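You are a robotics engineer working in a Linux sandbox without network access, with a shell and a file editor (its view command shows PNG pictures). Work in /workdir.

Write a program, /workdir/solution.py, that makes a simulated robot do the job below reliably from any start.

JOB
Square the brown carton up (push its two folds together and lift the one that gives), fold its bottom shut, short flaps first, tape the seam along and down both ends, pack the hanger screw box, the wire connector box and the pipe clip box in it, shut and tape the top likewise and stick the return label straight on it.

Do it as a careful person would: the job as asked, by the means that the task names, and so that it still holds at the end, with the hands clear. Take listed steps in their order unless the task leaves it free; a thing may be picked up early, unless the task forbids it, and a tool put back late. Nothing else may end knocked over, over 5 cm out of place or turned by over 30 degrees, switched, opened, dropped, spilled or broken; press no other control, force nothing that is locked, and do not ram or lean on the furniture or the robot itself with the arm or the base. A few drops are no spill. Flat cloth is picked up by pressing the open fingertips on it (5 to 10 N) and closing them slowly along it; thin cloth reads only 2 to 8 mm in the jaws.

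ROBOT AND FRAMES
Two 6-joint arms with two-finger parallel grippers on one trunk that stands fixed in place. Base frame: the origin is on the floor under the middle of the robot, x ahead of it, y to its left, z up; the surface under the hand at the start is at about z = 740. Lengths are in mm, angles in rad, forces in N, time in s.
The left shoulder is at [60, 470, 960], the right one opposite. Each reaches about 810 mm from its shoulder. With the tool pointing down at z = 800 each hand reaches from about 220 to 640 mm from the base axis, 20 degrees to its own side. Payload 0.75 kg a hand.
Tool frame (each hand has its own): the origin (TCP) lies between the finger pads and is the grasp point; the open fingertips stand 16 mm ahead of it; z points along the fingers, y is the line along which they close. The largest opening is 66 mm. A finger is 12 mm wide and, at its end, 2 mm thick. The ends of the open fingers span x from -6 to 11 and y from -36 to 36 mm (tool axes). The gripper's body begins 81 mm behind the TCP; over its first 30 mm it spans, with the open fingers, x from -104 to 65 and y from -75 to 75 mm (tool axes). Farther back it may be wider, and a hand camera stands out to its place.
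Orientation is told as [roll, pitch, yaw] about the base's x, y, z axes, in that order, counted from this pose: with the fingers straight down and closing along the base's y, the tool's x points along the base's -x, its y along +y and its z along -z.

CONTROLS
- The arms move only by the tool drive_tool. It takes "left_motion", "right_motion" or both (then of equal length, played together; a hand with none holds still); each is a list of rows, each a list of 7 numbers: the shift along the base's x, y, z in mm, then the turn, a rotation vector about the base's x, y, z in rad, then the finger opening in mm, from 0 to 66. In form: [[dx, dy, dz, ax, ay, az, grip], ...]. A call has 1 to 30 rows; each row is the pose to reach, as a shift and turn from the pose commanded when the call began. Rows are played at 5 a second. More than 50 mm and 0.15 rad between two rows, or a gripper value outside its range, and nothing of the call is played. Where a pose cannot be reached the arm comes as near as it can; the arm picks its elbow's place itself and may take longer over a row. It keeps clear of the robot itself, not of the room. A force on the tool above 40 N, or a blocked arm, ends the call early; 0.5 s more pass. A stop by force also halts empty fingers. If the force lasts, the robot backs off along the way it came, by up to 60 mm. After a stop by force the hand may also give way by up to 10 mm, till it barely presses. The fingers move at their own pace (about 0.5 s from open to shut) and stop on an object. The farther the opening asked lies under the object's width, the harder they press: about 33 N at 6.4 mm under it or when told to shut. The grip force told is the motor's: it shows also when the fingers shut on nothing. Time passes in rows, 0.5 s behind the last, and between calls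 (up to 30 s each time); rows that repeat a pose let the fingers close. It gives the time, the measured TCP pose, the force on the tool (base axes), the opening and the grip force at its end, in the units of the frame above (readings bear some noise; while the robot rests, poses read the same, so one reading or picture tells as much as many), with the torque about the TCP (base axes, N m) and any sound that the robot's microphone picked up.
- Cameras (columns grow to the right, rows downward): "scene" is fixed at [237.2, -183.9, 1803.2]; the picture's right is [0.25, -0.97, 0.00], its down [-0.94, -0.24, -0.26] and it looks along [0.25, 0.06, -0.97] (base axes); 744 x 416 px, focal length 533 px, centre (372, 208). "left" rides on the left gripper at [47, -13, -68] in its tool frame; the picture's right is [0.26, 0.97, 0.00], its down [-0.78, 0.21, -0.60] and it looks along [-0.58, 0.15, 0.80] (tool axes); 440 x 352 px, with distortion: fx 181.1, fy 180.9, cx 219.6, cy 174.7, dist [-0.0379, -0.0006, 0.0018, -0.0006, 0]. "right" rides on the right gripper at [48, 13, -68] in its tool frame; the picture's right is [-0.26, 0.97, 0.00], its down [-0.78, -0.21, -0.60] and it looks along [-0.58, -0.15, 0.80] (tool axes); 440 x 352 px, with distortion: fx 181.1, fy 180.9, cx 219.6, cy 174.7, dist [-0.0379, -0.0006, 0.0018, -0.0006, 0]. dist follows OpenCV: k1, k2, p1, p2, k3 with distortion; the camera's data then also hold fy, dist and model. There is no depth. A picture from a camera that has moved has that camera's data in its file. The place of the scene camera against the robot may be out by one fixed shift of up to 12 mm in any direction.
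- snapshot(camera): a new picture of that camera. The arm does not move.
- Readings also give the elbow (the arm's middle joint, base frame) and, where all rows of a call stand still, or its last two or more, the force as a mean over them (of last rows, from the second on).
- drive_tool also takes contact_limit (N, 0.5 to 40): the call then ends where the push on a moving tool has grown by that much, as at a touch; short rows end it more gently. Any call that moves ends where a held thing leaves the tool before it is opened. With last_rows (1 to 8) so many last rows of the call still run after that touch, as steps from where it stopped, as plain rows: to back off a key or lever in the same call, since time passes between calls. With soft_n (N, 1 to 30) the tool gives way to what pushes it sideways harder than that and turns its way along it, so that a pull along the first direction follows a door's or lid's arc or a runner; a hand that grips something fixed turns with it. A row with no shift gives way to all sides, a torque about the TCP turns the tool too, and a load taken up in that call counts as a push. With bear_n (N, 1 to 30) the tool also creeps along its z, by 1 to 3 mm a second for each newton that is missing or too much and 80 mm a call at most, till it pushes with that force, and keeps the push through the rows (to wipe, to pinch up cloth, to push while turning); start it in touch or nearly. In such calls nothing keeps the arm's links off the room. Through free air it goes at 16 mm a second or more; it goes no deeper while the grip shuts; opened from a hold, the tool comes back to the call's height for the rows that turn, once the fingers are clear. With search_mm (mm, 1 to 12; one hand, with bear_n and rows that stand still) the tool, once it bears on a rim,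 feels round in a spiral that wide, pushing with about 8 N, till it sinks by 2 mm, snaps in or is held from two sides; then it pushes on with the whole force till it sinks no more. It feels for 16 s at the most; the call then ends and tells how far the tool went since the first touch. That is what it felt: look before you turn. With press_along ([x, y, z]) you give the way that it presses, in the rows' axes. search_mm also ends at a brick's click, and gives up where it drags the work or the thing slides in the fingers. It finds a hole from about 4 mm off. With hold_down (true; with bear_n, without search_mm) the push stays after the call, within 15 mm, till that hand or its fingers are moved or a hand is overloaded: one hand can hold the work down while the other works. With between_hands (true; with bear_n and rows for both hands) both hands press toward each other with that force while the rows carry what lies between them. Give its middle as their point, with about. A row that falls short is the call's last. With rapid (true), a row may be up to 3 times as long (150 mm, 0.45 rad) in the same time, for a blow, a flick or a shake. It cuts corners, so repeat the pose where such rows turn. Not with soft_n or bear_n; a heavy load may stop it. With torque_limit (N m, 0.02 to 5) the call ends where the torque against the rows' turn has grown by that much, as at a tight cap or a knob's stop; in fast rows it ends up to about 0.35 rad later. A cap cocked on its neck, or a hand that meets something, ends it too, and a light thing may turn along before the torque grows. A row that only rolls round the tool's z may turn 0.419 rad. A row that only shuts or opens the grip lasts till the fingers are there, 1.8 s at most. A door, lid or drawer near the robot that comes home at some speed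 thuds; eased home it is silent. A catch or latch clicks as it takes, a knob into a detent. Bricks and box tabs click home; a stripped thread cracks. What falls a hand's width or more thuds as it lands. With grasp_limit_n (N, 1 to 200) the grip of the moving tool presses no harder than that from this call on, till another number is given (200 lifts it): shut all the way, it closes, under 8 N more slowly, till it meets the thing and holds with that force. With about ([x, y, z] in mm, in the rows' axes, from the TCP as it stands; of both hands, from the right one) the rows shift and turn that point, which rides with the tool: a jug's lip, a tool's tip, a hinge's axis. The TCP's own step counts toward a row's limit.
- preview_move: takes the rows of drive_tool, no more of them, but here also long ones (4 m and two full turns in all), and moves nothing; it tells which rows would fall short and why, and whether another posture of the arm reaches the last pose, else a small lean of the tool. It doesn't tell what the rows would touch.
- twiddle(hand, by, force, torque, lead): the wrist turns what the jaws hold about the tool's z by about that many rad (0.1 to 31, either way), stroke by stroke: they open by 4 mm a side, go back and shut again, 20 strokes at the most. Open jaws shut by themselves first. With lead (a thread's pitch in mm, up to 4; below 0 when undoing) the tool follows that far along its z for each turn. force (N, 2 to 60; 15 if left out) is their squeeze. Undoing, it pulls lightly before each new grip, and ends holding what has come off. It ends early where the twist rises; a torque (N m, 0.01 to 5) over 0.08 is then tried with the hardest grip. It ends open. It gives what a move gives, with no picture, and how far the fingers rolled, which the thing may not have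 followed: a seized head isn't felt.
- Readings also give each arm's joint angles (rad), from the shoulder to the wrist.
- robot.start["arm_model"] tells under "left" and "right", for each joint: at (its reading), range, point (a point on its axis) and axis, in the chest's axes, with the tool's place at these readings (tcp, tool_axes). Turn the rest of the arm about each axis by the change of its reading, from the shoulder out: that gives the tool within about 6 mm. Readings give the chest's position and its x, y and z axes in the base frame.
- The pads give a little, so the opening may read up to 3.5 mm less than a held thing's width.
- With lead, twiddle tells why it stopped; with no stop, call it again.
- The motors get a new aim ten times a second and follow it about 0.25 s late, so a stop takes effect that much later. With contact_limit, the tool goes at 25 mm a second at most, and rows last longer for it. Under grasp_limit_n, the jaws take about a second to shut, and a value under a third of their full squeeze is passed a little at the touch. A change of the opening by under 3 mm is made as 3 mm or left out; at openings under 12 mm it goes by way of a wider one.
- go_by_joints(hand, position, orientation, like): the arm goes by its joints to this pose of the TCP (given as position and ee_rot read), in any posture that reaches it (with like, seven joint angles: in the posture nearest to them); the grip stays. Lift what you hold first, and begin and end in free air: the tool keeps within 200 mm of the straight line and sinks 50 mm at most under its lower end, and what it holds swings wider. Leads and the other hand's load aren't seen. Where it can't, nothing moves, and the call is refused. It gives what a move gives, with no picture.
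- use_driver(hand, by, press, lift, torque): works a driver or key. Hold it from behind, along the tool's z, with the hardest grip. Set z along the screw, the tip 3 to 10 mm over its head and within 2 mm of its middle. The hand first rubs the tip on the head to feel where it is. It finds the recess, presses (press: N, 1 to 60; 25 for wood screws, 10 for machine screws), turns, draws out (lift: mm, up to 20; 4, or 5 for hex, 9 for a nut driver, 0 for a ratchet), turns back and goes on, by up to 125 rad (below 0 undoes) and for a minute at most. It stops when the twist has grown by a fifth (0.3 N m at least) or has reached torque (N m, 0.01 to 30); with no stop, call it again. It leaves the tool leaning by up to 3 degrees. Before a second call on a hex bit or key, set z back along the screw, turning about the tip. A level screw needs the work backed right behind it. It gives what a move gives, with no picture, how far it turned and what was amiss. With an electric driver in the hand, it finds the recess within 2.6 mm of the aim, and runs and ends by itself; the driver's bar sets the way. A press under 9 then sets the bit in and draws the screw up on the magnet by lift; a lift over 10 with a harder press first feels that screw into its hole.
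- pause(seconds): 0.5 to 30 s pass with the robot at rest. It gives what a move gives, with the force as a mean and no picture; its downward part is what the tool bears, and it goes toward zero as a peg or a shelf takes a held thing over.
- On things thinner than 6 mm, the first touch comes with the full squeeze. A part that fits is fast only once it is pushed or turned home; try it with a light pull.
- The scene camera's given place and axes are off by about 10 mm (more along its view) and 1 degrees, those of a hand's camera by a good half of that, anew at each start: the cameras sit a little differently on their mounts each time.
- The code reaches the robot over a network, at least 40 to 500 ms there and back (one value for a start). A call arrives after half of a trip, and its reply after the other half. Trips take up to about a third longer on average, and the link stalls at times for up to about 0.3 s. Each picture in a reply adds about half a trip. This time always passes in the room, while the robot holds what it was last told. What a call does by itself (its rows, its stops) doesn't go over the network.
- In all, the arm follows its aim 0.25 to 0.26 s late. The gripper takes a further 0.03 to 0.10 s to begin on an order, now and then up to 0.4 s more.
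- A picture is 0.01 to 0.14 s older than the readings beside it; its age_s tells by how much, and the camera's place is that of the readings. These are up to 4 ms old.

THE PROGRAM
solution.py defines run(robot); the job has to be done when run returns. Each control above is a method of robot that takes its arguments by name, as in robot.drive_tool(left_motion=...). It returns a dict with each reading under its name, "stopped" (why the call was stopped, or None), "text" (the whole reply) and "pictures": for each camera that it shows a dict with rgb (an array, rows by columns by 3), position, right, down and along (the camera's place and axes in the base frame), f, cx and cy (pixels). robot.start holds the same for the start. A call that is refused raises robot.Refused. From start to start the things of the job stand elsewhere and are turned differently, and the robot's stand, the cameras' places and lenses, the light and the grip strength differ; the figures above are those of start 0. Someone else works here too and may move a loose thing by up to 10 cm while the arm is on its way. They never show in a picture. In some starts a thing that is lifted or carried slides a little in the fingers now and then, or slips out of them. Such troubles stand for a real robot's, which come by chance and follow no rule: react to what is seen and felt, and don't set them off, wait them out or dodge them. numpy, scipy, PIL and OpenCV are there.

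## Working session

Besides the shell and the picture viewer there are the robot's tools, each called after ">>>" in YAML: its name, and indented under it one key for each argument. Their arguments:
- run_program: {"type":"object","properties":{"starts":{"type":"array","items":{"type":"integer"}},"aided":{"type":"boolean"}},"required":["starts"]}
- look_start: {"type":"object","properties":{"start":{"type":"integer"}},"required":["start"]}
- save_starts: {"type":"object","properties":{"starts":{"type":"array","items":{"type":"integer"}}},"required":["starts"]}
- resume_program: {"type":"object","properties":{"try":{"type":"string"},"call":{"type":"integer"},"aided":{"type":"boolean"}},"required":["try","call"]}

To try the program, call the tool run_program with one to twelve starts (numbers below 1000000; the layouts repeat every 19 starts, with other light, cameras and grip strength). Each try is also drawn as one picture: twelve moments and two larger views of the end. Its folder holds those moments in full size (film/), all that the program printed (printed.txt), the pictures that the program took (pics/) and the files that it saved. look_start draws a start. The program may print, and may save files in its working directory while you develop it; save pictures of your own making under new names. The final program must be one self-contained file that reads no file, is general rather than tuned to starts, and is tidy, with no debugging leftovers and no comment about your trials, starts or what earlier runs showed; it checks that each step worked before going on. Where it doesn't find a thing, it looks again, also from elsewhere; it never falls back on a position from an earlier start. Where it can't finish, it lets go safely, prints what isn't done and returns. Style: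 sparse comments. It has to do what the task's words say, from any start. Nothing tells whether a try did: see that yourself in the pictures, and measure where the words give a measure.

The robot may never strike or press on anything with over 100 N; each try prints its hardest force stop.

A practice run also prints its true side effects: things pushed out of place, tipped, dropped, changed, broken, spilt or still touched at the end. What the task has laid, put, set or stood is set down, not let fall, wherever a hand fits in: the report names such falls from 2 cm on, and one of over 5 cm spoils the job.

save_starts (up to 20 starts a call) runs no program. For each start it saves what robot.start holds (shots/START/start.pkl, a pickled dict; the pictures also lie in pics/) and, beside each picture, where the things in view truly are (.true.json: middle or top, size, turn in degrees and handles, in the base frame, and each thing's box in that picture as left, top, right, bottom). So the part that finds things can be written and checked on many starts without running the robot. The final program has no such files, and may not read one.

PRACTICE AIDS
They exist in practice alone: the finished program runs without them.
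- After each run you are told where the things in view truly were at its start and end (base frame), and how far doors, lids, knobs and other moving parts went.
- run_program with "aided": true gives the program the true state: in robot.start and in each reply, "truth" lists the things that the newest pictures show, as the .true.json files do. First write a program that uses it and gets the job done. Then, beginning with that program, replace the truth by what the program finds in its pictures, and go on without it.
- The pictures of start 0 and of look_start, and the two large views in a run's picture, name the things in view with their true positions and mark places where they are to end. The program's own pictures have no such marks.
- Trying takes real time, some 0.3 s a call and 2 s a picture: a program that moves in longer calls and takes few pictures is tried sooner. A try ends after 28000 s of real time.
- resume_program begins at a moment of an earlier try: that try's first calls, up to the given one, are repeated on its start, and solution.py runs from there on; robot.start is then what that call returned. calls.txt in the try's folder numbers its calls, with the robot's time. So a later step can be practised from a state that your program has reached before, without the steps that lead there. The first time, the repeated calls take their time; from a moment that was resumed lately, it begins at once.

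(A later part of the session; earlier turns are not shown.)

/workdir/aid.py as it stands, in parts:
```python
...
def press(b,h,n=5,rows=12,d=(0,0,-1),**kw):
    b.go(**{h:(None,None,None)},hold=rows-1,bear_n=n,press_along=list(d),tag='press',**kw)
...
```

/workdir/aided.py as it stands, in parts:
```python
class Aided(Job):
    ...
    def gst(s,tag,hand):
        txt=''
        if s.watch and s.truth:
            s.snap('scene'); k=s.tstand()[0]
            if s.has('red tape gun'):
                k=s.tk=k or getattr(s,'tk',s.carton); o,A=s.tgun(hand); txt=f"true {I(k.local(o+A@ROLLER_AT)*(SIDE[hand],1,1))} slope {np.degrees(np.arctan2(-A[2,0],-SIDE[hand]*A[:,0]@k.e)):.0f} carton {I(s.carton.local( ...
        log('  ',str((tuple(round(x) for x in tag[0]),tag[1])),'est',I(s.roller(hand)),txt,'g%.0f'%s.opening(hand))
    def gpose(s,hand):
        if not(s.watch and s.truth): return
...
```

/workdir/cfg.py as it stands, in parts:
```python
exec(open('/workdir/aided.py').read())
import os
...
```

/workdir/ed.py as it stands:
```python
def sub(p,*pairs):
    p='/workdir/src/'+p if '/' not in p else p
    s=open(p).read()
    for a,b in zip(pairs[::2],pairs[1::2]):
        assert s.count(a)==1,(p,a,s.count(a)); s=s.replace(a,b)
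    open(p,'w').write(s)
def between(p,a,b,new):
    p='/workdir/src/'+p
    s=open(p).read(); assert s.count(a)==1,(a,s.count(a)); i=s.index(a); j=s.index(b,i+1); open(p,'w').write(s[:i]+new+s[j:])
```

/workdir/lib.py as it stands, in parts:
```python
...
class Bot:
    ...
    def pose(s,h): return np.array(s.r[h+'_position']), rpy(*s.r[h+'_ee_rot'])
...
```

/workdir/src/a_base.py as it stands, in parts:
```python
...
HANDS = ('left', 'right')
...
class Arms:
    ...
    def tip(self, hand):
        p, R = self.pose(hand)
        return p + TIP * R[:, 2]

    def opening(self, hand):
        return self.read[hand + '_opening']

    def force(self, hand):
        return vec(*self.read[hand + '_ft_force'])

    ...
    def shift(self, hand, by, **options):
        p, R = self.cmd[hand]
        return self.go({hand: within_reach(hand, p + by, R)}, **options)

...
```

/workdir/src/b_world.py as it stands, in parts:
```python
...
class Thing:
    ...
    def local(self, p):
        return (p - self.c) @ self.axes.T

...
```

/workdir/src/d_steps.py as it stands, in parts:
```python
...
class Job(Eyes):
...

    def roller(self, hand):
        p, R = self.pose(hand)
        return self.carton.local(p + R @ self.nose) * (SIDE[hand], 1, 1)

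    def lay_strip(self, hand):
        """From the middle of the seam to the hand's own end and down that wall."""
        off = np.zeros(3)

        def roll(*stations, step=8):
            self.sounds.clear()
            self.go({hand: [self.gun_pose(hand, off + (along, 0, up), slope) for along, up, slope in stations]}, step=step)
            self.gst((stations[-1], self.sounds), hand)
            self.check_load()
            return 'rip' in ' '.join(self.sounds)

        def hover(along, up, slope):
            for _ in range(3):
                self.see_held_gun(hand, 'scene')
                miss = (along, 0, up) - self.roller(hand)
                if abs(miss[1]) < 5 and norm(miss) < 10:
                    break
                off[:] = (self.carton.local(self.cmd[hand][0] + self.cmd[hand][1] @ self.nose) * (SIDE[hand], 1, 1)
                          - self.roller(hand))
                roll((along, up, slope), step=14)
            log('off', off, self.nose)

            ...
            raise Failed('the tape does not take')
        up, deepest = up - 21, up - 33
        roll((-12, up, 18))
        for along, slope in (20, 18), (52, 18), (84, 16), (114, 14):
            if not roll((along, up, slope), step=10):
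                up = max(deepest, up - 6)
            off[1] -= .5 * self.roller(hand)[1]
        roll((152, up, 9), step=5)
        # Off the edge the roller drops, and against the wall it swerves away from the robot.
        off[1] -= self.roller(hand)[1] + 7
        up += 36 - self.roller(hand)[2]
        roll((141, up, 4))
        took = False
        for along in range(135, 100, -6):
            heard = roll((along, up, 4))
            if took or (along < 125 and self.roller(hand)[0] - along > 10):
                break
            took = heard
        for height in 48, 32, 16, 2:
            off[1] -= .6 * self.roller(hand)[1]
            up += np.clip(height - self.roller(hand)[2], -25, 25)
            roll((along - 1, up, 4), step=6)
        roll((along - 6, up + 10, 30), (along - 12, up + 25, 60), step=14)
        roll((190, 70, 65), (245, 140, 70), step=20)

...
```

```bash
cd /workdir && cat runs/114_start8/log.txt | cut -c1-130
```

```text
  standing (375,-44,875) 94 moved (-0,18) err (-3,2,0) l93/93 r100/92 f*94/86 b*87/87 [87.7]
#317 R(376,-175,1022) lag(3,10,-6) F(-8,-5,-0) g66
#318 R(378,-143,996) lag(3,3,-3) F(-0,-2,3) g66
#319 R(382,-140,957) lag(1,2,-4) F(1,0,4) g66
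#320 R(385,-135,945) lag(-0,-3,7) F(1,-0,14) g66 bear12
#321 R(385,-135,945) lag(0,-3,-0) F(1,1,14) g66 bear12
#322 L(355,142,1122) lag(3,9,-1) F(-0,1,2) g22
   ((-12, 150, 18), []) est (-10,-1,142) true (-0,-1,146) slope 20 carton (-3,4) g22
   held share 0.24 [ 19.5 -26.2  -5.5  -4.2]
#325 L(357,135,1084) lag(2,4,-1) F(1,2,0) g22
   ((-12, 100, 18), []) est (-14,-1,101) true (-6,-3,109) slope 20 carton (-3,4) g22
   held share 0.26 [ 19.  -26.   -5.4  -4.6]
off [-1.9  0.7  7.7] [ 62.2  36.4 210.4]
#328 L(356,135,1047) lag(2,3,-3) F(-1,0,2) g22
   ((-12, 60, 18), []) est (-14,-0,64) true (-7,-7,74) slope 19 carton (-3,4) g22
#330 L(357,136,1042) lag(2,3,-7) F(-1,-2,4) g22 {'heard': 'rip'}
   ((-12, 50, 18), ['rip']) est (-16,-1,63) true (-10,-7,73) slope 18 carton (-3,4) g22
#332 L(357,136,1026) lag(1,3,-12) F(-1,-0,6) g22 {'heard': 'rip'}
   ((-12, 29, 18), ['rip']) est (-18,-0,51) true (-16,-8,72) slope 13 carton (-3,4) g22
#334 L(353,163,1021) lag(4,7,-7) F(4,-6,1) g23 {'heard': 'rip'}
   ((20, 29, 18), ['rip']) est (10,-5,45) true (11,-10,71) slope 12 carton (-4,4) g23
#336 L(353,195,1021) lag(5,7,-7) F(5,-5,0) g22 {'heard': 'rip'}
   ((52, 29, 18), ['rip']) est (42,-3,45) true (42,-11,72) slope 12 carton (-4,4) g22
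#338 L(353,232,1014) lag(3,6,-7) F(6,-3,1) g22 {'heard': 'rip'}
   ((84, 29, 16), ['rip']) est (75,-0,45) true (76,-6,73) slope 10 carton (-4,4) g22
#340 L(351,266,1008) lag(4,5,-8) F(1,-1,4) g22 {'heard': 'rip'}
   ((114, 29, 14), ['rip']) est (107,1,46) true (108,-8,73) slope 8 carton (-3,4) g22
#342 L(348,313,986) lag(3,2,-4) F(1,-2,0) g22 {'heard': 'rip'}
   ((152, 29, 9), ['rip']) est (149,2,35) true (157,-3,36) slope 12 carton (-3,4) g22
#344 L(338,308,968) lag(3,1,-4) F(-0,0,0) g22
   ((141, 30, 4), []) est (139,-7,35) true (147,-12,36) slope 7 carton (-3,4) g22
#346 L(338,301,968) lag(5,3,-4) F(-1,2,1) g22
   ((135, 30, 4), []) est (132,-9,37) true (141,-14,36) slope 7 carton (-3,4) g22
#348 L(340,298,968) lag(3,-0,-3) F(-2,4,-0) g22
   ((129, 30, 4), []) est (129,-5,36) true (140,-4,36) slope 7 carton (-6,1) g22
#350 L(341,293,967) lag(3,-1,-2) F(-2,6,-1) g22
   ((123, 30, 4), []) est (124,-5,35) true (141,10,35) slope 7 carton (-11,-6) g22
#352 L(341,288,967) lag(3,-2,-2) F(-1,6,0) g22
   ((117, 30, 4), []) est (119,-4,35) true (140,22,35) slope 7 carton (-17,-10) g22
#354 L(342,283,966) lag(3,-3,-2) F(-4,6,-1) g22
   ((111, 30, 4), []) est (114,-3,35) true (140,19,35) slope 7 carton (-22,-9) g22
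#356 L(342,277,966) lag(3,-3,-1) F(-2,8,0) g22
   ((105, 30, 4), []) est (108,-2,34) true (141,19,34) slope 7 carton (-29,-10) g22
#358 L(343,276,973) lag(4,-3,5) F(-0,5,-14) g22
   ((104, 44, 4), []) est (107,-3,40) true (141,23,40) slope 8 carton (-30,-12) g22
#360 L(343,276,971) lag(5,-2,-0) F(-8,6,0) g22
   ((104, 37, 4), []) est (107,-3,37) true (141,23,39) slope 7 carton (-30,-12) g22
#362 L(346,275,950) lag(3,-2,-0) F(-5,4,2) g22
   ((104, 15, 4), []) est (106,2,17) true (141,31,18) slope 7 carton (-32,-13) g22
#364 L(348,275,937) lag(0,-2,-2) F(-1,6,2) g22
   ((104, 0, 4), []) est (106,5,4) true (141,33,5) slope 7 carton (-32,-13) g22
#366 L(357,129,1108) lag(4,-9,18) F(-7,11,-10) g22 {'heard': 'snap'}
   ((93, 25, 60), ['snap']) est (106,-3,21) true (144,28,28) slope 66 carton (-36,-15) g22
#368 L(350,234,1239) lag(2,5,1) F(-7,5,-13) g22
   ((245, 140, 70), []) est (244,-4,145) true (282,45,153) slope 74 carton (-36,-15) g22
== end @call 369 pics 75 clock 636 real 116 cpu 3
```

```bash
cd /workdir && python3 - <<'EOF'
from ed import *
sub('aided.py',"""txt,'g%.0f'%s.opening(hand))
    def gpose""","""txt,'g%.0f'%s.opening(hand),*(('holder',I(s.carton.local(s.tip(HANDS[hand=='left']))),I(s.force(HANDS[hand=='left']))) if s.watch else ()))
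    def gpose""")
sub('aided.py',"""carton {I(s.carton.local(k.c)[:2])}\"""","""carton {I([*s.carton.local(k.c)[:2],k.az-s.carton.az])}\"""")
EOF
sed -n 120,299p src/a_base.py
```

```text
def within_reach(hand, p, R, limit=596):
    """The pose, drawn level toward the shoulder as far as the arm needs."""
    w = p - WRIST * R[:, 2] - SHOULDER[hand]
    over = norm(w[:2]) - np.sqrt(max(limit ** 2 - w[2] ** 2, 0))
    return p - max(over, 0) * unit(level(w, 0)), R


def blend(a, b, t):
    return a[0] + t * (b[0] - a[0]), rotation(t * rotvec(b[1] @ a[1].T)) @ a[1]


def row_count(a, b, step, swing):
    return max(1, int(np.ceil(max(norm(b[0] - a[0]) / step, norm(rotvec(b[1] @ a[1].T)) / swing))))


# ---------------------------------------------------------------- moving

HOME = {h: (vec(290, 470 * SIDE[h], 1090), DOWN) for h in HANDS}


class Arms:
    """Keeps track of the commanded poses and turns poses into rows; the joints' offsets are allowed for."""

    def __init__(self, robot):
        self.robot, self.read = robot, robot.start
        self.errors = {h: np.zeros(12) for h in HANDS}
        self.cmd = {h: self.pose(h) for h in HANDS}
        self.jaws = {h: 66. for h in HANDS}
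        self.sounds, self.unsure, self.stopped = [], set(), None

    def call(self, control, **args):
        reply = getattr(self.robot, control)(**args)
        if 'left_position' in reply:
            self.read = reply
        if reply.get('heard'):
            self.sounds.append(str(reply['heard']))
        return reply

    def wait(self, seconds):
        self.call('pause', seconds=seconds)

    def as_read(self, hand, pose):
        return offset_pose(hand, pose, -self.errors[hand][:6])

    def as_true(self, hand, pose):
        return offset_pose(hand, pose, self.errors[hand][:6])

    def reading(self, hand):
        r, p, y = self.read[hand + '_ee_rot']
        return vec(*self.read[hand + '_position']), rotation(Z * y) @ rotation(Y * p) @ rotation(X * r) @ DOWN

    def pose(self, hand):
        return self.as_true(hand, self.reading(hand))

    def tip(self, hand):
        p, R = self.pose(hand)
        return p + TIP * R[:, 2]

    def opening(self, hand):
        return self.read[hand + '_opening']

    def force(self, hand):
        return vec(*self.read[hand + '_ft_force'])

    def sync(self, *hands):
        for h in hands:
            self.cmd[h] = self.pose(h)
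            self.unsure.add(h)

    def play(self, paths, **options):
        """Drive through lists of read poses, one a row after the first; False if the robot stopped short."""
        now = {h: path[0] for h, path in paths.items()}
        for i in range(1, max(map(len, paths.values())), 30):
            part = {h: path[i:i + 30] for h, path in paths.items()}
            rows = {h + '_motion': [[*map(float, p - now[h][0]), *map(float, rotvec(R @ now[h][1].T)), float(self.jaws[h])]
                                    for p, R in part[h]] for h in part}
            reply = self.call('drive_tool', **rows, **options)
            self.stopped = reply['stopped']
            if self.stopped or any('out of reach' in key for key in reply):
                self.sync(*part)
                return False
            for h in part:
                p, R = part[h][-1]
                if 'bear_n' in options and 'between_hands' not in options:
                    d = unit(vec(*options['press_along']))
                    p = p + d * ((self.reading(h)[0] - p) @ d)
                    self.unsure.add(h)
                now[h] = p, R
                self.cmd[h] = self.as_true(h, now[h])
        return True

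    def go(self, ways, step=35, swing=.12, rest=0, **options):
        """Straight lines through the given poses of each hand, in step with each other."""
        ways = {h: [self.as_read(h, pose) for pose in [self.cmd[h]] + (way if isinstance(way, list) else [way])]
                for h, way in ways.items()}
        paths = {h: way[:1] for h, way in ways.items()}
        for k in range(1, max(len(way) for way in ways.values())):
            legs = {h: (way[min(k - 1, len(way) - 1)], way[min(k, len(way) - 1)]) for h, way in ways.items()}
            n = max(row_count(*leg, step, swing) for leg in legs.values())
            for h, leg in legs.items():
                paths[h] += [blend(*leg, j / n) for j in range(1, n + 1)]
        return self.play({h: path + path[-1:] * rest for h, path in paths.items()}, **options)

    def shift(self, hand, by, **options):
        p, R = self.cmd[hand]
        return self.go({hand: within_reach(hand, p + by, R)}, **options)

    def lift(self, hand, height):
        """Up, and in from full stretch, where the elbow's friction would read as a great force."""
        p, R = self.cmd[hand]
        return self.go({hand: within_reach(hand, p + height * Z, R, 562)}, step=20)

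    def travel(self, ways):
        """Through free air, evenly in the joints, so that no joint runs into its stop, but never sagging below the straight way."""
        paths = {}
        for h, way in ways.items():
            paths[h], a = [], joints(h, *self.cmd[h])
            for goal in way if isinstance(way, list) else [way]:
                b = joints(h, *within_reach(h, *goal))
                fine = [tool_pose(h, a + t * (b - a)) for t in np.linspace(0, 1, 13)]
                n = max(row_count(u, v, 44 / 12, .135 / 12) for u, v in zip(fine, fine[1:]))
                for t in np.arange(1, n + 1) / n:
                    p, R = tool_pose(h, a + t * (b - a))
                    paths[h].append(within_reach(h, level(p, max(p[2], (1 - t) * fine[0][0][2] + t * fine[-1][0][2])), R, 600))
                a = b
        if not self.go(paths, step=49, swing=.148):
            raise Failed('an arm was stopped on its way')

    def home(self, *hands):
        self.travel({h: HOME[h] for h in hands or HANDS})
        for h in self.unsure & set(hands or HANDS):
            self.call('go_by_joints', hand=h, position=list(HOME[h][0]), orientation=[0, 0, 0])
            self.cmd[h] = self.as_true(h, HOME[h])
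            self.unsure.remove(h)

    def settle(self, goals, tolerance=2.5, tries=2):
        """Take out the lag of the soft joints."""
        for _ in range(tries):
            off = {h: goal[0] - self.pose(h)[0] for h, goal in goals.items()}
            if max(map(norm, off.values())) < tolerance:
                break
            self.go({h: within_reach(h, self.cmd[h][0] + off[h] * min(1, 30 / (norm(off[h]) + .1)),
                                     goals[h][1] @ self.pose(h)[1].T @ self.cmd[h][1], 603) for h in goals})

    def land(self, hand, p, R):
        """Come down to a pose from above, allowing for the lag that shows on the way."""
        self.go({hand: within_reach(hand, p + 36 * Z, R)}, step=22)
        for _ in range(2):
            off = p - self.pose(hand)[0]
            if norm(off) > 4:
                self.shift(hand, off, step=12)

    def grip(self, hand, width, force=200, rows=3):
        self.jaws[hand] = width
        self.go({hand: self.cmd[hand]}, rest=rows, grasp_limit_n=force)

    def press(self, hand, force, along=-Z, tries=5, **options):
        """Creep until the tool bears on something with that force."""
        for _ in range(tries):
            before = self.pose(hand)[0]
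            self.go({hand: self.cmd[hand]}, rest=9, bear_n=force, press_along=list(map(float, along)), **options)
            if (self.pose(hand)[0] - before) @ along < 2:
                return True
        return False

    def track(self, ways, lead=None, most=.18, **options):
        """Follow poses one call each, leading with the waist by as much as it lags."""
        lead = lead or dict.fromkeys(ways, 0.)
        for poses in zip(*ways.values()):
            goals = dict(zip(ways, poses))
            swung = {h: within_reach(h, SHOULDER[h] + rotation(Z * lead[h]) @ (p - SHOULDER[h]),
                                     rotation(Z * lead[h]) @ R, 602) for h, (p, R) in goals.items()}
            if not self.go(swung, **options):
                break
            for h, (p, R) in goals.items():
                arm = level(p - SHOULDER[h], 0)
                lead[h] = np.clip(lead[h] + .9 * (p - self.pose(h)[0]) @ np.cross(Z, arm) / (arm @ arm), -most, most)
        return leadTraceback (most recent call last):
  File "<stdin>", line 2, in <module>
  File "/workdir/ed.py", line 3, in sub
    s=open(p).read()
      ~~~~^^^
FileNotFoundError: [Errno 2] No such file or directory: '/workdir/src/aided.py'
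```

>>> resume_program:
  try: "112_start8"
  call: 315
  aided: true

```text
start 8: the program ran to its end; ended at 636 s after 54 calls; force stops 0; side effects: rt carton back bottom is still touched; rt carton front bottom is still touched; rt gun is still touched; picture: runs/115_start8/film.png
truly, at the start (base frame, mm): brown carton middle [449.0, -309.0, 742.0], turned -79.0 degrees; hanger screw box middle [378.0, 168.0, 760.0], turned -101.0 degrees; brown carton inside top [405.0, -318.0, 828.0], turned -79.0 degrees; wire connector box middle [445.0, 16.0, 760.0], turned -90.0 degrees; pipe clip box middle [391.0, -130.0, 758.0], turned -4.0 degrees; return label middle [531.0, -9.0, 815.0], turned -96.0 degrees; brown carton front bottom flap middle [357.0, -327.0, 742.0], turned to 0.0 degrees (shut 90.0, open 0.0); brown carton left bottom flap middle [353.0, -292.0, 749.0], turned to 0.0 degrees (shut 90.0, open 0.0); brown carton left wall middle [442.0, -274.0, 749.0], turned to 2.0 degrees (shut 90.0, open 0.0); brown carton back bottom flap middle [390.0, -494.0, 752.0], turned to 0.0 degrees (shut 90.0, open 0.0); brown carton back wall middle [482.0, -475.0, 752.0], turned to 178.0 degrees (shut 90.0, open 0.0); brown carton left top flap middle [530.0, -256.0, 749.0], turned to 0.0 degrees (shut 90.0, open 0.0); brown carton front top flap middle [541.0, -290.0, 742.0], turned to 0.0 degrees (shut 90.0, open 0.0); brown carton back top flap middle [574.0, -457.0, 752.0], turned to 0.0 degrees (shut 90.0, open 0.0); label feeder middle [557.0, -11.0, 777.0], turned -96.0 degrees; red tape gun middle [527.0, -723.0, 769.0], turned 23.0 degrees
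truly, at the end (base frame, mm): brown carton middle [277.0, -92.0, 866.0], turned -79.0 degrees; hanger screw box middle [506.0, 312.0, 760.0], turned -1.0 degrees; brown carton inside top [359.0, -77.0, 916.0], turned -79.0 degrees; wire connector box middle [492.0, 219.0, 760.0], turned -90.0 degrees; pipe clip box middle [388.0, 310.0, 758.0], turned 179.0 degrees; return label middle [531.0, -9.0, 815.0], turned -96.0 degrees; brown carton right bottom flap middle [376.0, -157.0, 915.0], turned to 92.5 degrees (shut 90.0, open 0.0); brown carton back bottom flap middle [403.0, -76.0, 928.0], turned to 87.0 degrees (shut 90.0, open 0.0); brown carton front bottom flap middle [316.0, -86.0, 922.0], turned to 86.2 degrees (shut 90.0, open 0.0); brown carton right wall middle [386.0, -199.0, 870.0], turned to 87.7 degrees (shut 90.0, open 0.0); red tape gun middle [361.0, 196.0, 1173.0], turned -96.0 degrees; brown carton back wall middle [449.0, -66.0, 878.0], turned to 92.3 degrees (shut 90.0, open 0.0); brown carton left bottom flap middle [344.0, -3.0, 917.0], turned to 92.8 degrees (shut 90.0, open 0.0); brown carton left wall middle [340.0, 41.0, 874.0], turned to 87.7 degrees (shut 90.0, open 0.0); brown carton front top flap middle [284.0, -89.0, 772.0], turned to 0.7 degrees (shut 90.0, open 0.0); brown carton left top flap middle [346.0, 43.0, 784.0], turned to 0.4 degrees (shut 90.0, open 0.0)
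truly, parts that move: brown carton front bottom flap turns from 90 (shut) to 0 (open) degrees: 0 at the start, 0 to 86.2 on the way, 86.2 at the end; brown carton left bottom flap turns from 90 (shut) to 0 (open) degrees: 0 at the start, 0 to 92.9 on the way, 92.8 at the end; brown carton left wall turns from 90 (shut) to 0 (open) degrees: 2 at the start, 2 to 87.7 on the way, 87.7 at the end; brown carton back bottom flap turns from 90 (shut) to 0 (open) degrees: 0 at the start, 0 to 87 on the way, 87 at the end; brown carton back wall turns from 90 (shut) to 0 (open) degrees: 178 at the start, 92.3 to 178 on the way, 92.3 at the end; brown carton left top flap turns from 90 (shut) to 0 (open) degrees: 0 at the start, 0 to 1.6 on the way, 0.4 at the end; brown carton front top flap turns from 90 (shut) to 0 (open) degrees: 0 at the start, 0 to 0.8 on the way, 0.7 at the end; brown carton back top flap turns from 90 (shut) to 0 (open) degrees: 0 at the start, 0 to 0 on the way, 0 at the end
```

```bash
cd /workdir && grep -v '^#' runs/115_start8/log.txt | cut -c1-150
```

```text
  standing (375,-43,875) 94 moved (-1,19) err (-3,3,0) l93/93 r100/92 f*93/86 b*87/87 [87.7]
   ((-12, 150, 18), []) est (-11,-2,142) true (-0,-5,146) slope 20 carton (-4,4) g22
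   held share 0.26 [ 19.4 -25.7  -7.   -4.2]
   ((-12, 100, 18), []) est (-12,1,101) true (-5,-4,111) slope 20 carton (-4,4) g22
   held share 0.27 [ 19.9 -26.2  -6.6  -4. ]
off [-1.1  1.8  7.9] [ 65.5  37.6 209. ]
   ((-12, 60, 18), []) est (-12,1,64) true (-5,0,72) slope 20 carton (-4,4) g22
   ((-12, 50, 18), ['rip']) est (-15,2,63) true (-9,1,73) slope 18 carton (-4,4) g22
   ((-12, 29, 18), ['rip']) est (-16,6,52) true (-14,4,72) slope 14 carton (-4,4) g22
   ((20, 29, 18), ['rip']) est (14,5,46) true (13,4,73) slope 12 carton (-4,4) g22
   ((52, 29, 18), ['rip']) est (47,3,45) true (46,3,72) slope 12 carton (-4,3) g22
   ((84, 29, 16), ['rip']) est (81,2,45) true (81,3,70) slope 11 carton (-4,3) g22
   ((114, 29, 14), ['rip']) est (110,1,45) true (111,1,72) slope 8 carton (-4,2) g22
   ((152, 29, 9), []) est (149,-7,35) true (159,-5,40) slope 12 carton (-6,2) g22
   ((141, 30, 4), []) est (139,-6,35) true (149,-4,42) slope 6 carton (-6,2) g22
   ((135, 30, 4), []) est (132,-7,38) true (143,-6,44) slope 5 carton (-6,2) g22
   ((129, 30, 4), []) est (128,-4,37) true (139,-2,41) slope 6 carton (-6,1) g22
   ((123, 30, 4), []) est (124,-5,35) true (139,12,41) slope 6 carton (-11,-5) g22
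   ((117, 30, 4), []) est (120,-4,34) true (139,23,38) slope 7 carton (-16,-9) g22
   ((111, 30, 4), []) est (114,-3,33) true (140,22,37) slope 7 carton (-22,-10) g22
   ((105, 30, 4), []) est (109,-3,34) true (139,21,37) slope 7 carton (-27,-10) g22
   ((104, 45, 4), []) est (108,-3,40) true (139,23,45) slope 7 carton (-28,-10) g22
   ((104, 37, 4), []) est (108,-1,38) true (139,25,42) slope 7 carton (-28,-11) g22
   ((104, 15, 4), []) est (108,5,18) true (138,32,25) slope 6 carton (-29,-12) g22
   ((104, -1, 4), []) est (107,4,4) true (138,35,10) slope 6 carton (-30,-13) g22
   ((93, 24, 60), ['snap']) est (107,-5,20) true (143,31,27) slope 66 carton (-35,-15) g22
   ((245, 140, 70), []) est (245,-6,146) true (276,45,153) slope 73 carton (-35,-15) g22
== end @call 369 pics 75 clock 636 real 118 cpu 3
```

```bash
cd /workdir && python3 - <<'EOF'
from ed import *
sub('../aided.py',"""txt,'g%.0f'%s.opening(hand))
    def gpose""","""txt,'g%.0f'%s.opening(hand),*(('holder',I(s.carton.local(s.tip(HANDS[hand=='left']))),I(s.carton.axes@s.force(HANDS[hand=='left'])),'F',I(s.carton.axes@s.force(hand))) if s.watch else ()))
    def gpose""")
sub('../aided.py',"""carton {I(s.carton.local(k.c)[:2])}\"""","""carton {I([*s.carton.local(k.c)[:2],k.az-s.carton.az])}\"""")
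EOF
sed -n 60,149p src/b_world.py
```

```text
            + off * (cos(angle) * out + sin(angle) * Z))


# What each stage needs round the carton: rectangles (e0, e1, f0, f1) that must be free above a height,
# places (e, f, z) that each wrist must reach, the ends of its middle line, and their good and least distance
# from the table's edge.
FOOT = (-130, 130, -90, 90, 0)
STAGES = {
    'square': dict(free=[(-290, 134, -138, 138, 0), (0, 198, -138, 138, 50), (0, 270, -20, 20, 0),
                         (170, 250, -105, 65, 50), (-430, 0, -40, 40, 0)],
                   left=[(290, 0, 895), (370, 0, 830)], right=[(-70, 0, 1060), (-190, 0, 1110), (-450, 0, 900)],
                   ends=(-300, 150), margin=(42, 17), wish=None),
    'bottom': dict(free=[FOOT, (-290, 290, -30, 30, 45)],
                   left=[(218, 83, 1150), (221, -115, 1170), (150, 0, 1110)],
                   right=[(-91, -87, 1180), (-87, 46, 1150), (-497, -164, 930), (-340, 0, 875)],
                   ends=(-120, 120), margin=(108, 42), wish=(395, -60, 90)),
    'top': dict(free=[FOOT, (-400, 340, -45, 35, 45)],
                left=[(210, 100, 1040), (221, -115, 1090), (24, 0, 975), (0, -24, 1020), (90, 0, 1160)],
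                right=[(-91, -87, 1100), (-87, 46, 1070), (-497, -164, 850), (-340, 0, 815)],
                ends=(-120, 120), margin=(105, 42), wish=(395, 0, 90)),
}


def zone_gaps(centres, az, zones, points):
    """Least distance of points (x, y, top) from the zones, for each carton place."""
    d = points[None, :, :2] - centres[:, None, :2]
    e, f = d @ heading(az)[:2], d @ heading(az - 90)[:2]
    gaps = [np.where(points[:, 2] > TABLE + z, np.maximum(np.maximum(e0 - e, e - e1), np.maximum(f0 - f, f - f1)), 99).min(1)
            for e0, e1, f0, f1, z in zones]
    return np.min(gaps, 0)


def outlines(things):
    return np.array([level(p, TABLE + t.size[2]) for t in things for p in t.outline()])


def place_costs(need, things, edges, now, centres, az, lane=None):
    """How awkward each place of the carton is for a stage; with a lane to keep free, it is slid there."""
    (edge, left_edge), points = edges, outlines(things)
    wish = need['wish'] or (*now.c[:2], 90)
    cost = (.0005 if lane else .004) * np.sum((centres[:, :2] - wish[:2]) ** 2, 1) + (.05 if lane else .3) * (az - wish[2]) ** 2
    gap = zone_gaps(centres, az, need['free'], points)
    if lane:
        gap = np.minimum(gap, zone_gaps(centres, az, [FOOT], outlines([lane])) + 15)
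        for t in .3, .6:
            gap = np.minimum(gap, zone_gaps(now.c + t * (centres - now.c), now.az + t * (az - now.az), [FOOT], points) + 10)
    cost += .25 * np.maximum(0, 40 - gap) ** 2 + 12 * np.maximum(0, 15 - gap) ** 2
    for h in HANDS:
        for e, f, z in need[h]:
            wrist = centres + e * heading(az) + f * heading(az - 90) + z * Z
            cost += np.maximum(0, np.linalg.norm(wrist - SHOULDER[h], axis=1) - 565) ** 2
            cost += (z < 920) * np.maximum(0, ROBOT_FRONT + 100 + f / 2 - wrist[:, 0]) ** 2
    near, far = sorted(end * cos(az) for end in need['ends'])
    for margin, weight in zip(need['margin'], (.6, 12)):
        cost += weight * np.maximum(0, edge + margin - near - centres[:, 0]) ** 2
    cost += np.maximum(0, ROBOT_FRONT + 150 - near / (2 if need['wish'] else 1) - centres[:, 0]) ** 2
    cost += np.maximum(0, centres[:, 0] + 150 + far - FAR_LIMIT) ** 2
    return cost + .5 * np.maximum(0, centres[:, 1] + (135 if lane else 265) - left_edge) ** 2


def plan_place(need, things, edges, now, lane=None, turns=None):
    """The least cost and its place."""
    centres = np.array([(x, y, 0.) for x in np.arange(330, 560, 5) for y in np.arange(-380, 300 if lane else 120, 10)])
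    turns = turns or (range(70, 111, 10) if lane else range(80, 111, 5) if need['wish'] else range(75, 126, 5))
    costs = np.array([place_costs(need, things, edges, now, centres, az, lane) for az in turns])
    i, j = np.unravel_index(costs.argmin(), costs.shape)
    return costs[i, j], Thing(centres[j], turns[i])


def label_grip(label, skew, roll, back=0):
    return tip_at(label.at(-40) - back * heading(label.az + skew), aim(label.az + skew, 72, roll))


def plan_label(label, things, edges, now):
    """Which hand takes the label, how, and where the carton must stand to let it."""
    plans = []
    for hand, skew, roll in itertools.product(HANDS, (0, 15, -15, 30, -30), (90, -90)):
        s, other = SIDE[hand], HANDS[hand == 'left']
        poses = [label_grip(label, skew, roll, back) for back in (0, 45)]
        if all(reaches(hand, *pose) for pose in poses):
            p, R = poses[1]
            lane = Thing(p - 105 * R[:, 2] - 20 * R[:, 0], label.az + skew, (200, 170, 100))
            need = {'free': [FOOT, (-330, 330, -45, 35, 45)], 'ends': (-120, 120), 'margin': (92, 42), 'wish': (*now.c[:2], now.az),
                    hand: [(s * (39 + 205 * cos(skew)), LABEL_PLACE - s * 205 * sin(skew), 940), (s * 350, 0, 880)],
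                    other: [(-s * 110, LABEL_PLACE, 1005), (-s * 350, 0, 880)]}
            cost, place = plan_place(need, things, edges, now, lane)
            plans.append((cost + .15 * skew ** 2 + max(0, stretch(hand, *poses[0]) - 565) ** 2, hand, skew, roll, place))
    if not plans:
        raise Failed('the label is out of reach')
    return min(plans, key=lambda plan: plan[0])Traceback (most recent call last):
  File "<stdin>", line 2, in <module>
  File "/workdir/ed.py", line 3, in sub
    s=open(p).read()
      ~~~~^^^
FileNotFoundError: [Errno 2] No such file or directory: '../aided.py'
```

>>> resume_program:
  try: "112_start8"
  call: 315
  aided: true

```text
start 8: the program ran to its end; ended at 636 s after 54 calls; force stops 0; side effects: rt carton back bottom is still touched; rt carton front bottom is still touched; rt gun is still touched; picture: runs/116_start8/film.png
truly, at the start (base frame, mm): brown carton middle [449.0, -309.0, 742.0], turned -79.0 degrees; hanger screw box middle [378.0, 168.0, 760.0], turned -101.0 degrees; brown carton inside top [405.0, -318.0, 828.0], turned -79.0 degrees; wire connector box middle [445.0, 16.0, 760.0], turned -90.0 degrees; pipe clip box middle [391.0, -130.0, 758.0], turned -4.0 degrees; return label middle [531.0, -9.0, 815.0], turned -96.0 degrees; brown carton front bottom flap middle [357.0, -327.0, 742.0], turned to 0.0 degrees (shut 90.0, open 0.0); brown carton left bottom flap middle [353.0, -292.0, 749.0], turned to 0.0 degrees (shut 90.0, open 0.0); brown carton left wall middle [442.0, -274.0, 749.0], turned to 2.0 degrees (shut 90.0, open 0.0); brown carton back bottom flap middle [390.0, -494.0, 752.0], turned to 0.0 degrees (shut 90.0, open 0.0); brown carton back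 wall middle [482.0, -475.0, 752.0], turned to 178.0 degrees (shut 90.0, open 0.0); brown carton left top flap middle [530.0, -256.0, 749.0], turned to 0.0 degrees (shut 90.0, open 0.0); brown carton front top flap middle [541.0, -290.0, 742.0], turned to 0.0 degrees (shut 90.0, open 0.0); brown carton back top flap middle [574.0, -457.0, 752.0], turned to 0.0 degrees (shut 90.0, open 0.0); label feeder middle [557.0, -11.0, 777.0], turned -96.0 degrees; red tape gun middle [527.0, -723.0, 769.0], turned 23.0 degrees
truly, at the end (base frame, mm): brown carton middle [280.0, -92.0, 867.0], turned -80.0 degrees; hanger screw box middle [506.0, 312.0, 760.0], turned -1.0 degrees; brown carton inside top [362.0, -78.0, 917.0], turned -80.0 degrees; wire connector box middle [492.0, 219.0, 760.0], turned -90.0 degrees; pipe clip box middle [388.0, 310.0, 758.0], turned 179.0 degrees; return label middle [531.0, -9.0, 815.0], turned -96.0 degrees; brown carton right bottom flap middle [378.0, -158.0, 916.0], turned to 92.5 degrees (shut 90.0, open 0.0); brown carton back bottom flap middle [406.0, -77.0, 928.0], turned to 87.0 degrees (shut 90.0, open 0.0); brown carton front bottom flap middle [319.0, -86.0, 923.0], turned to 86.3 degrees (shut 90.0, open 0.0); brown carton right wall middle [387.0, -200.0, 871.0], turned to 87.7 degrees (shut 90.0, open 0.0); red tape gun middle [359.0, 198.0, 1171.0], turned -96.0 degrees; brown carton back wall middle [451.0, -68.0, 878.0], turned to 92.3 degrees (shut 90.0, open 0.0); brown carton left bottom flap middle [347.0, -4.0, 918.0], turned to 92.8 degrees (shut 90.0, open 0.0); brown carton left wall middle [344.0, 40.0, 874.0], turned to 87.7 degrees (shut 90.0, open 0.0); brown carton front top flap middle [286.0, -90.0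, 773.0], turned to 0.7 degrees (shut 90.0, open 0.0); brown carton left top flap middle [349.0, 42.0, 784.0], turned to 0.2 degrees (shut 90.0, open 0.0)
truly, parts that move: brown carton front bottom flap turns from 90 (shut) to 0 (open) degrees: 0 at the start, 0 to 86.3 on the way, 86.3 at the end; brown carton left bottom flap turns from 90 (shut) to 0 (open) degrees: 0 at the start, 0 to 92.9 on the way, 92.8 at the end; brown carton left wall turns from 90 (shut) to 0 (open) degrees: 2 at the start, 2 to 87.7 on the way, 87.7 at the end; brown carton back bottom flap turns from 90 (shut) to 0 (open) degrees: 0 at the start, 0 to 87 on the way, 87 at the end; brown carton back wall turns from 90 (shut) to 0 (open) degrees: 178 at the start, 92.3 to 178 on the way, 92.3 at the end; brown carton left top flap turns from 90 (shut) to 0 (open) degrees: 0 at the start, 0 to 1.6 on the way, 0.2 at the end; brown carton front top flap turns from 90 (shut) to 0 (open) degrees: 0 at the start, 0 to 0.8 on the way, 0.7 at the end; brown carton back top flap turns from 90 (shut) to 0 (open) degrees: 0 at the start, 0 to 0 on the way, 0 at the end
```

```bash
cd /workdir && grep -v '^#' runs/116_start8/log.txt | cut -c1-170
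```

```text
  standing (375,-43,875) 94 moved (-1,19) err (-3,3,0) l93/93 r100/92 f*93/86 b*87/87 [87.7]
   ((-12, 150, 18), []) est (-10,-2,142) true (1,-4,146) slope 20 carton (-4,4) g22
   held share 0.26 [ 19.6 -27.7  -4.4  -3.2]
   ((-12, 100, 18), []) est (-14,-0,100) true (-7,-2,107) slope 20 carton (-4,4) g22
   held share 0.28 [ 19.6 -28.   -3.4  -3.8]
off [-2.1  1.8  8. ] [ 64.1  34.4 207.5]
   ((-12, 60, 18), []) est (-15,2,67) true (-10,-1,75) slope 19 carton (-4,4) g22
   ((-12, 50, 18), ['rip']) est (-17,1,65) true (-12,-3,73) slope 17 carton (-4,4) g22
   ((-12, 29, 18), ['rip']) est (-19,1,52) true (-20,-6,73) slope 12 carton (-4,4) g22
   ((20, 29, 18), ['rip']) est (8,-5,47) true (6,-9,72) slope 12 carton (-4,4) g23
   ((52, 29, 18), ['rip']) est (41,-2,47) true (39,-6,72) slope 12 carton (-4,4) g22
   ((84, 29, 16), ['rip']) est (74,0,48) true (74,-2,72) slope 10 carton (-4,4) g22
   ((114, 29, 14), ['rip']) est (105,2,48) true (106,-1,72) slope 8 carton (-4,4) g22
   ((152, 29, 9), ['rip']) est (148,-0,34) true (157,-2,36) slope 12 carton (-5,3) g22
   ((141, 31, 4), []) est (138,-6,37) true (147,-8,37) slope 7 carton (-5,3) g22
   ((135, 31, 4), []) est (132,-7,39) true (140,-8,40) slope 6 carton (-5,3) g22
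   ((129, 31, 4), []) est (129,-2,38) true (139,1,37) slope 7 carton (-7,0) g22
   ((123, 31, 4), []) est (124,-1,37) true (139,17,37) slope 7 carton (-13,-6) g22
   ((117, 31, 4), []) est (119,-1,37) true (140,18,36) slope 7 carton (-18,-8) g22
   ((111, 31, 4), []) est (114,-0,36) true (138,20,38) slope 6 carton (-23,-8) g22
   ((105, 31, 4), []) est (107,-1,36) true (139,20,35) slope 7 carton (-29,-9) g22
   ((104, 44, 4), []) est (107,-2,39) true (139,19,39) slope 7 carton (-29,-9) g22
   ((104, 36, 4), []) est (107,-1,38) true (140,21,37) slope 7 carton (-30,-9) g22
   ((104, 15, 4), []) est (107,4,18) true (139,26,19) slope 7 carton (-30,-9) g22
   ((104, -2, 4), []) est (106,4,3) true (139,29,3) slope 7 carton (-31,-9) g22
   ((93, 23, 60), ['snap']) est (105,-6,20) true (142,25,25) slope 65 carton (-36,-13) g22
   ((245, 140, 70), []) est (244,-7,146) true (281,39,151) slope 73 carton (-36,-13) g22
== end @call 369 pics 75 clock 636 real 119 cpu 3
```

```bash
cd /workdir && cat ed.py && python3 - <<'EOF'
from ed import *
sub('/workdir/aided.py',"""txt,'g%.0f'%s.opening(hand))
    def gpose""","""txt,'g%.0f'%s.opening(hand),*(('holder',I(s.carton.local(s.tip(HANDS[hand=='left']))),I(s.carton.axes@s.force(HANDS[hand=='left'])),'F',I(s.carton.axes@s.force(hand))) if s.watch else ()))
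    def gpose""")
sub('/workdir/aided.py',"""carton {I(s.carton.local(k.c)[:2])}\"""","""carton {I([*s.carton.local(k.c)[:2],k.az-s.carton.az])}\"""")
EOF
grep -c holder aided.py
```

```text
def sub(p,*pairs):
    p='/workdir/src/'+p if '/' not in p else p
    s=open(p).read()
    for a,b in zip(pairs[::2],pairs[1::2]):
        assert s.count(a)==1,(p,a,s.count(a)); s=s.replace(a,b)
    open(p,'w').write(s)
def between(p,a,b,new):
    p='/workdir/src/'+p
    s=open(p).read(); assert s.count(a)==1,(a,s.count(a)); i=s.index(a); j=s.index(b,i+1); open(p,'w').write(s[:i]+new+s[j:])
1
```

>>> resume_program:
  try: "112_start8"
  call: 315
  aided: true

```text
start 8: the program ran to its end; ended at 636 s after 54 calls; force stops 0; side effects: rt carton back bottom is still touched; rt carton front bottom is still touched; rt gun is still touched; picture: runs/117_start8/film.png
truly, at the start (base frame, mm): brown carton middle [449.0, -309.0, 742.0], turned -79.0 degrees; hanger screw box middle [378.0, 168.0, 760.0], turned -101.0 degrees; brown carton inside top [405.0, -318.0, 828.0], turned -79.0 degrees; wire connector box middle [445.0, 16.0, 760.0], turned -90.0 degrees; pipe clip box middle [391.0, -130.0, 758.0], turned -4.0 degrees; return label middle [531.0, -9.0, 815.0], turned -96.0 degrees; brown carton front bottom flap middle [357.0, -327.0, 742.0], turned to 0.0 degrees (shut 90.0, open 0.0); brown carton left bottom flap middle [353.0, -292.0, 749.0], turned to 0.0 degrees (shut 90.0, open 0.0); brown carton left wall middle [442.0, -274.0, 749.0], turned to 2.0 degrees (shut 90.0, open 0.0); brown carton back bottom flap middle [390.0, -494.0, 752.0], turned to 0.0 degrees (shut 90.0, open 0.0); brown carton back wall middle [482.0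, -475.0, 752.0], turned to 178.0 degrees (shut 90.0, open 0.0); brown carton left top flap middle [530.0, -256.0, 749.0], turned to 0.0 degrees (shut 90.0, open 0.0); brown carton front top flap middle [541.0, -290.0, 742.0], turned to 0.0 degrees (shut 90.0, open 0.0); brown carton back top flap middle [574.0, -457.0, 752.0], turned to 0.0 degrees (shut 90.0, open 0.0); label feeder middle [557.0, -11.0, 777.0], turned -96.0 degrees; red tape gun middle [527.0, -723.0, 769.0], turned 23.0 degrees
truly, at the end (base frame, mm): brown carton middle [280.0, -92.0, 867.0], turned -80.0 degrees; hanger screw box middle [506.0, 312.0, 760.0], turned -1.0 degrees; brown carton inside top [362.0, -78.0, 917.0], turned -80.0 degrees; wire connector box middle [492.0, 219.0, 760.0], turned -90.0 degrees; pipe clip box middle [388.0, 310.0, 758.0], turned 179.0 degrees; return label middle [531.0, -9.0, 815.0], turned -96.0 degrees; brown carton right bottom flap middle [378.0, -159.0, 916.0], turned to 92.5 degrees (shut 90.0, open 0.0); brown carton back bottom flap middle [406.0, -77.0, 928.0], turned to 87.0 degrees (shut 90.0, open 0.0); brown carton front bottom flap middle [319.0, -86.0, 923.0], turned to 86.2 degrees (shut 90.0, open 0.0); brown carton right wall middle [387.0, -200.0, 871.0], turned to 87.7 degrees (shut 90.0, open 0.0); red tape gun middle [362.0, 198.0, 1171.0], turned -95.0 degrees; brown carton back wall middle [452.0, -68.0, 878.0], turned to 92.3 degrees (shut 90.0, open 0.0); brown carton left bottom flap middle [348.0, -4.0, 918.0], turned to 92.9 degrees (shut 90.0, open 0.0); brown carton left wall middle [345.0, 40.0, 874.0], turned to 87.7 degrees (shut 90.0, open 0.0); brown carton front top flap middle [286.0, -90.0, 773.0], turned to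 0.7 degrees (shut 90.0, open 0.0); brown carton left top flap middle [350.0, 42.0, 784.0], turned to -0.1 degrees (shut 90.0, open 0.0)
truly, parts that move: brown carton front bottom flap turns from 90 (shut) to 0 (open) degrees: 0 at the start, 0 to 86.2 on the way, 86.2 at the end; brown carton left bottom flap turns from 90 (shut) to 0 (open) degrees: 0 at the start, 0 to 92.9 on the way, 92.9 at the end; brown carton left wall turns from 90 (shut) to 0 (open) degrees: 2 at the start, 2 to 87.7 on the way, 87.7 at the end; brown carton back bottom flap turns from 90 (shut) to 0 (open) degrees: 0 at the start, 0 to 87 on the way, 87 at the end; brown carton back wall turns from 90 (shut) to 0 (open) degrees: 178 at the start, 92.3 to 178 on the way, 92.3 at the end; brown carton left top flap turns from 90 (shut) to 0 (open) degrees: 0 at the start, -0.1 to 1.6 on the way, -0.1 at the end; brown carton front top flap turns from 90 (shut) to 0 (open) degrees: 0 at the start, 0 to 0.8 on the way, 0.7 at the end; brown carton back top flap turns from 90 (shut) to 0 (open) degrees: 0 at the start, 0 to 0 on the way, 0 at the end
```

```bash
cd /workdir && grep -v '^#' runs/117_start8/log.txt | cut -c1-170 | tail -19
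```

```text
   ((20, 29, 18), ['rip']) est (13,6,48) true (12,3,72) slope 12 carton (-4,4,-0) g22 holder (-79,4,60) (1,0,14) F (-5,6,-0)
   ((52, 29, 18), ['rip']) est (45,3,47) true (44,2,71) slope 12 carton (-4,3,0) g22 holder (-78,4,60) (-0,1,13) F (-5,6,-1)
   ((84, 29, 16), ['rip']) est (79,3,47) true (79,2,71) slope 10 carton (-4,3,0) g22 holder (-78,4,60) (-1,1,14) F (-4,8,-0)
   ((114, 29, 14), ['rip']) est (110,1,47) true (110,2,71) slope 8 carton (-4,2,1) g22 holder (-78,4,60) (-0,-0,14) F (-2,2,5)
   ((152, 29, 9), []) est (149,-6,35) true (157,-3,38) slope 12 carton (-6,2,1) g22 holder (-78,4,59) (-2,-1,14) F (-2,0,0)
   ((141, 30, 4), []) est (137,-7,35) true (147,-5,37) slope 7 carton (-6,2,1) g22 holder (-78,4,59) (-1,-0,14) F (0,0,1)
   ((135, 30, 4), []) est (131,-9,37) true (141,-6,37) slope 7 carton (-6,2,1) g22 holder (-78,4,59) (-1,-2,14) F (1,1,-3)
   ((129, 30, 4), []) est (129,-4,35) true (139,2,39) slope 6 carton (-7,-0,2) g22 holder (-78,4,59) (-1,-0,14) F (5,1,-2)
   ((123, 30, 4), []) est (123,-3,35) true (138,19,39) slope 6 carton (-14,-7,5) g22 holder (-78,3,59) (-1,-1,13) F (5,1,-4)
   ((117, 30, 4), []) est (118,-2,35) true (138,25,39) slope 6 carton (-19,-10,6) g22 holder (-78,4,59) (-1,-2,13) F (7,-0,-0)
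   ((111, 30, 4), []) est (113,-1,35) true (138,20,39) slope 6 carton (-23,-8,5) g22 holder (-79,4,58) (1,0,14) F (7,-2,0)
   ((105, 30, 4), []) est (107,-3,34) true (139,20,36) slope 7 carton (-30,-9,5) g22 holder (-79,4,58) (-1,1,13) F (6,-2,-1)
   ((104, 43, 4), []) est (107,-3,39) true (139,23,40) slope 7 carton (-31,-9,5) g22 holder (-78,3,58) (-0,2,13) F (4,1,-14)
   ((104, 36, 4), []) est (106,-2,38) true (139,23,39) slope 7 carton (-31,-9,5) g22 holder (-78,4,58) (0,-1,14) F (6,-6,1)
   ((104, 14, 4), []) est (106,3,18) true (138,28,21) slope 7 carton (-31,-10,5) g22 holder (-79,4,58) (-0,-0,13) F (6,-4,2)
   ((104, -1, 4), []) est (106,4,4) true (139,31,5) slope 7 carton (-32,-10,5) g22 holder (-78,4,58) (-1,-3,13) F (4,-0,1)
   ((93, 24, 60), ['snap']) est (105,-4,21) true (142,25,26) slope 65 carton (-36,-13,6) g22 holder (-78,4,58) (-1,-2,13) F (10,-5,-10)
   ((245, 140, 70), []) est (244,-6,147) true (282,41,152) slope 74 carton (-36,-13,6) g22 holder (-78,4,58) (-1,-1,13) F (5,-6,-13)
== end @call 369 pics 75 clock 635 real 118 cpu 2
```

```bash
cd /workdir && cp -r src src_bak_1800 && python3 - <<'EOF'
from ed import *
between('d_steps.py',"        # Off the edge the roller drops","        roll((along - 6, up + 10, 30)","""        # Off the edge the roller drops, and against the wall it swerves away from the robot.
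        off[1] -= self.roller(hand)[1] + 5
        up += 30 - self.roller(hand)[2]
        self.press(HANDS[hand == 'left'], 24, tries=1, hold_down=True)
        roll((141, up, 4))
        inward = -SIDE[hand] * k.e
        self.press(hand, 3, inward, tries=1)
        self.gst(((0,), self.sounds), hand)
        for height in 46, 28, 10:
            self.sounds.clear()
            _, across, up = self.roller(hand)
            self.shift(hand, (height - up) * Z - .6 * across * k.f, step=6, bear_n=3, press_along=list(inward))
            self.gst(((height,), self.sounds), hand)
        along, off[1], up = self.roller(hand, self.cmd[hand]) - off * (1, 0, 1)
""")
sub('d_steps.py',"""    def roller(self, hand):
        p, R = self.pose(hand)
""","""    def roller(self, hand, pose=None):
        p, R = pose or self.pose(hand)
""","""                off[:] = (self.carton.local(self.cmd[hand][0] + self.cmd[hand][1] @ self.nose) * (SIDE[hand], 1, 1)
                          - self.roller(hand))
""","""                off[:] = self.roller(hand, self.cmd[hand]) - self.roller(hand)
""","""        off = np.zeros(3)

        def roll(""","""        k, off = self.carton, np.zeros(3)

        def roll(""")
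EOF
grep -n 'def lay_strip' -A55 src/d_steps.py | tail -24
```

```text
787-        roll((152, up, 9), step=5)
788-        # Off the edge the roller drops, and against the wall it swerves away from the robot.
789-        off[1] -= self.roller(hand)[1] + 5
790-        up += 30 - self.roller(hand)[2]
791-        self.press(HANDS[hand == 'left'], 24, tries=1, hold_down=True)
792-        roll((141, up, 4))
793-        inward = -SIDE[hand] * k.e
794-        self.press(hand, 3, inward, tries=1)
795-        self.gst(((0,), self.sounds), hand)
796-        for height in 46, 28, 10:
797-            self.sounds.clear()
798-            _, across, up = self.roller(hand)
799-            self.shift(hand, (height - up) * Z - .6 * across * k.f, step=6, bear_n=3, press_along=list(inward))
800-            self.gst(((height,), self.sounds), hand)
801-        along, off[1], up = self.roller(hand, self.cmd[hand]) - off * (1, 0, 1)
802-        roll((along - 6, up + 10, 30), (along - 12, up + 25, 60), step=14)
803-        roll((190, 70, 65), (245, 140, 70), step=20)
804-
805-    def pass_gun(self, giver, taker):
806-        """Hand the hanging gun over above the carton."""
807-        tips = {h: vec(270, -110, self.carton.c[2] + 105 + LEVER[h]) for h in HANDS}
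808-        R = {'left': aim(-90, 80), 'right': aim(90, LEAN['right'] + 3)}
809-        back = R[taker][:, 2] * -1
810-        self.jaws[taker] = 66
```

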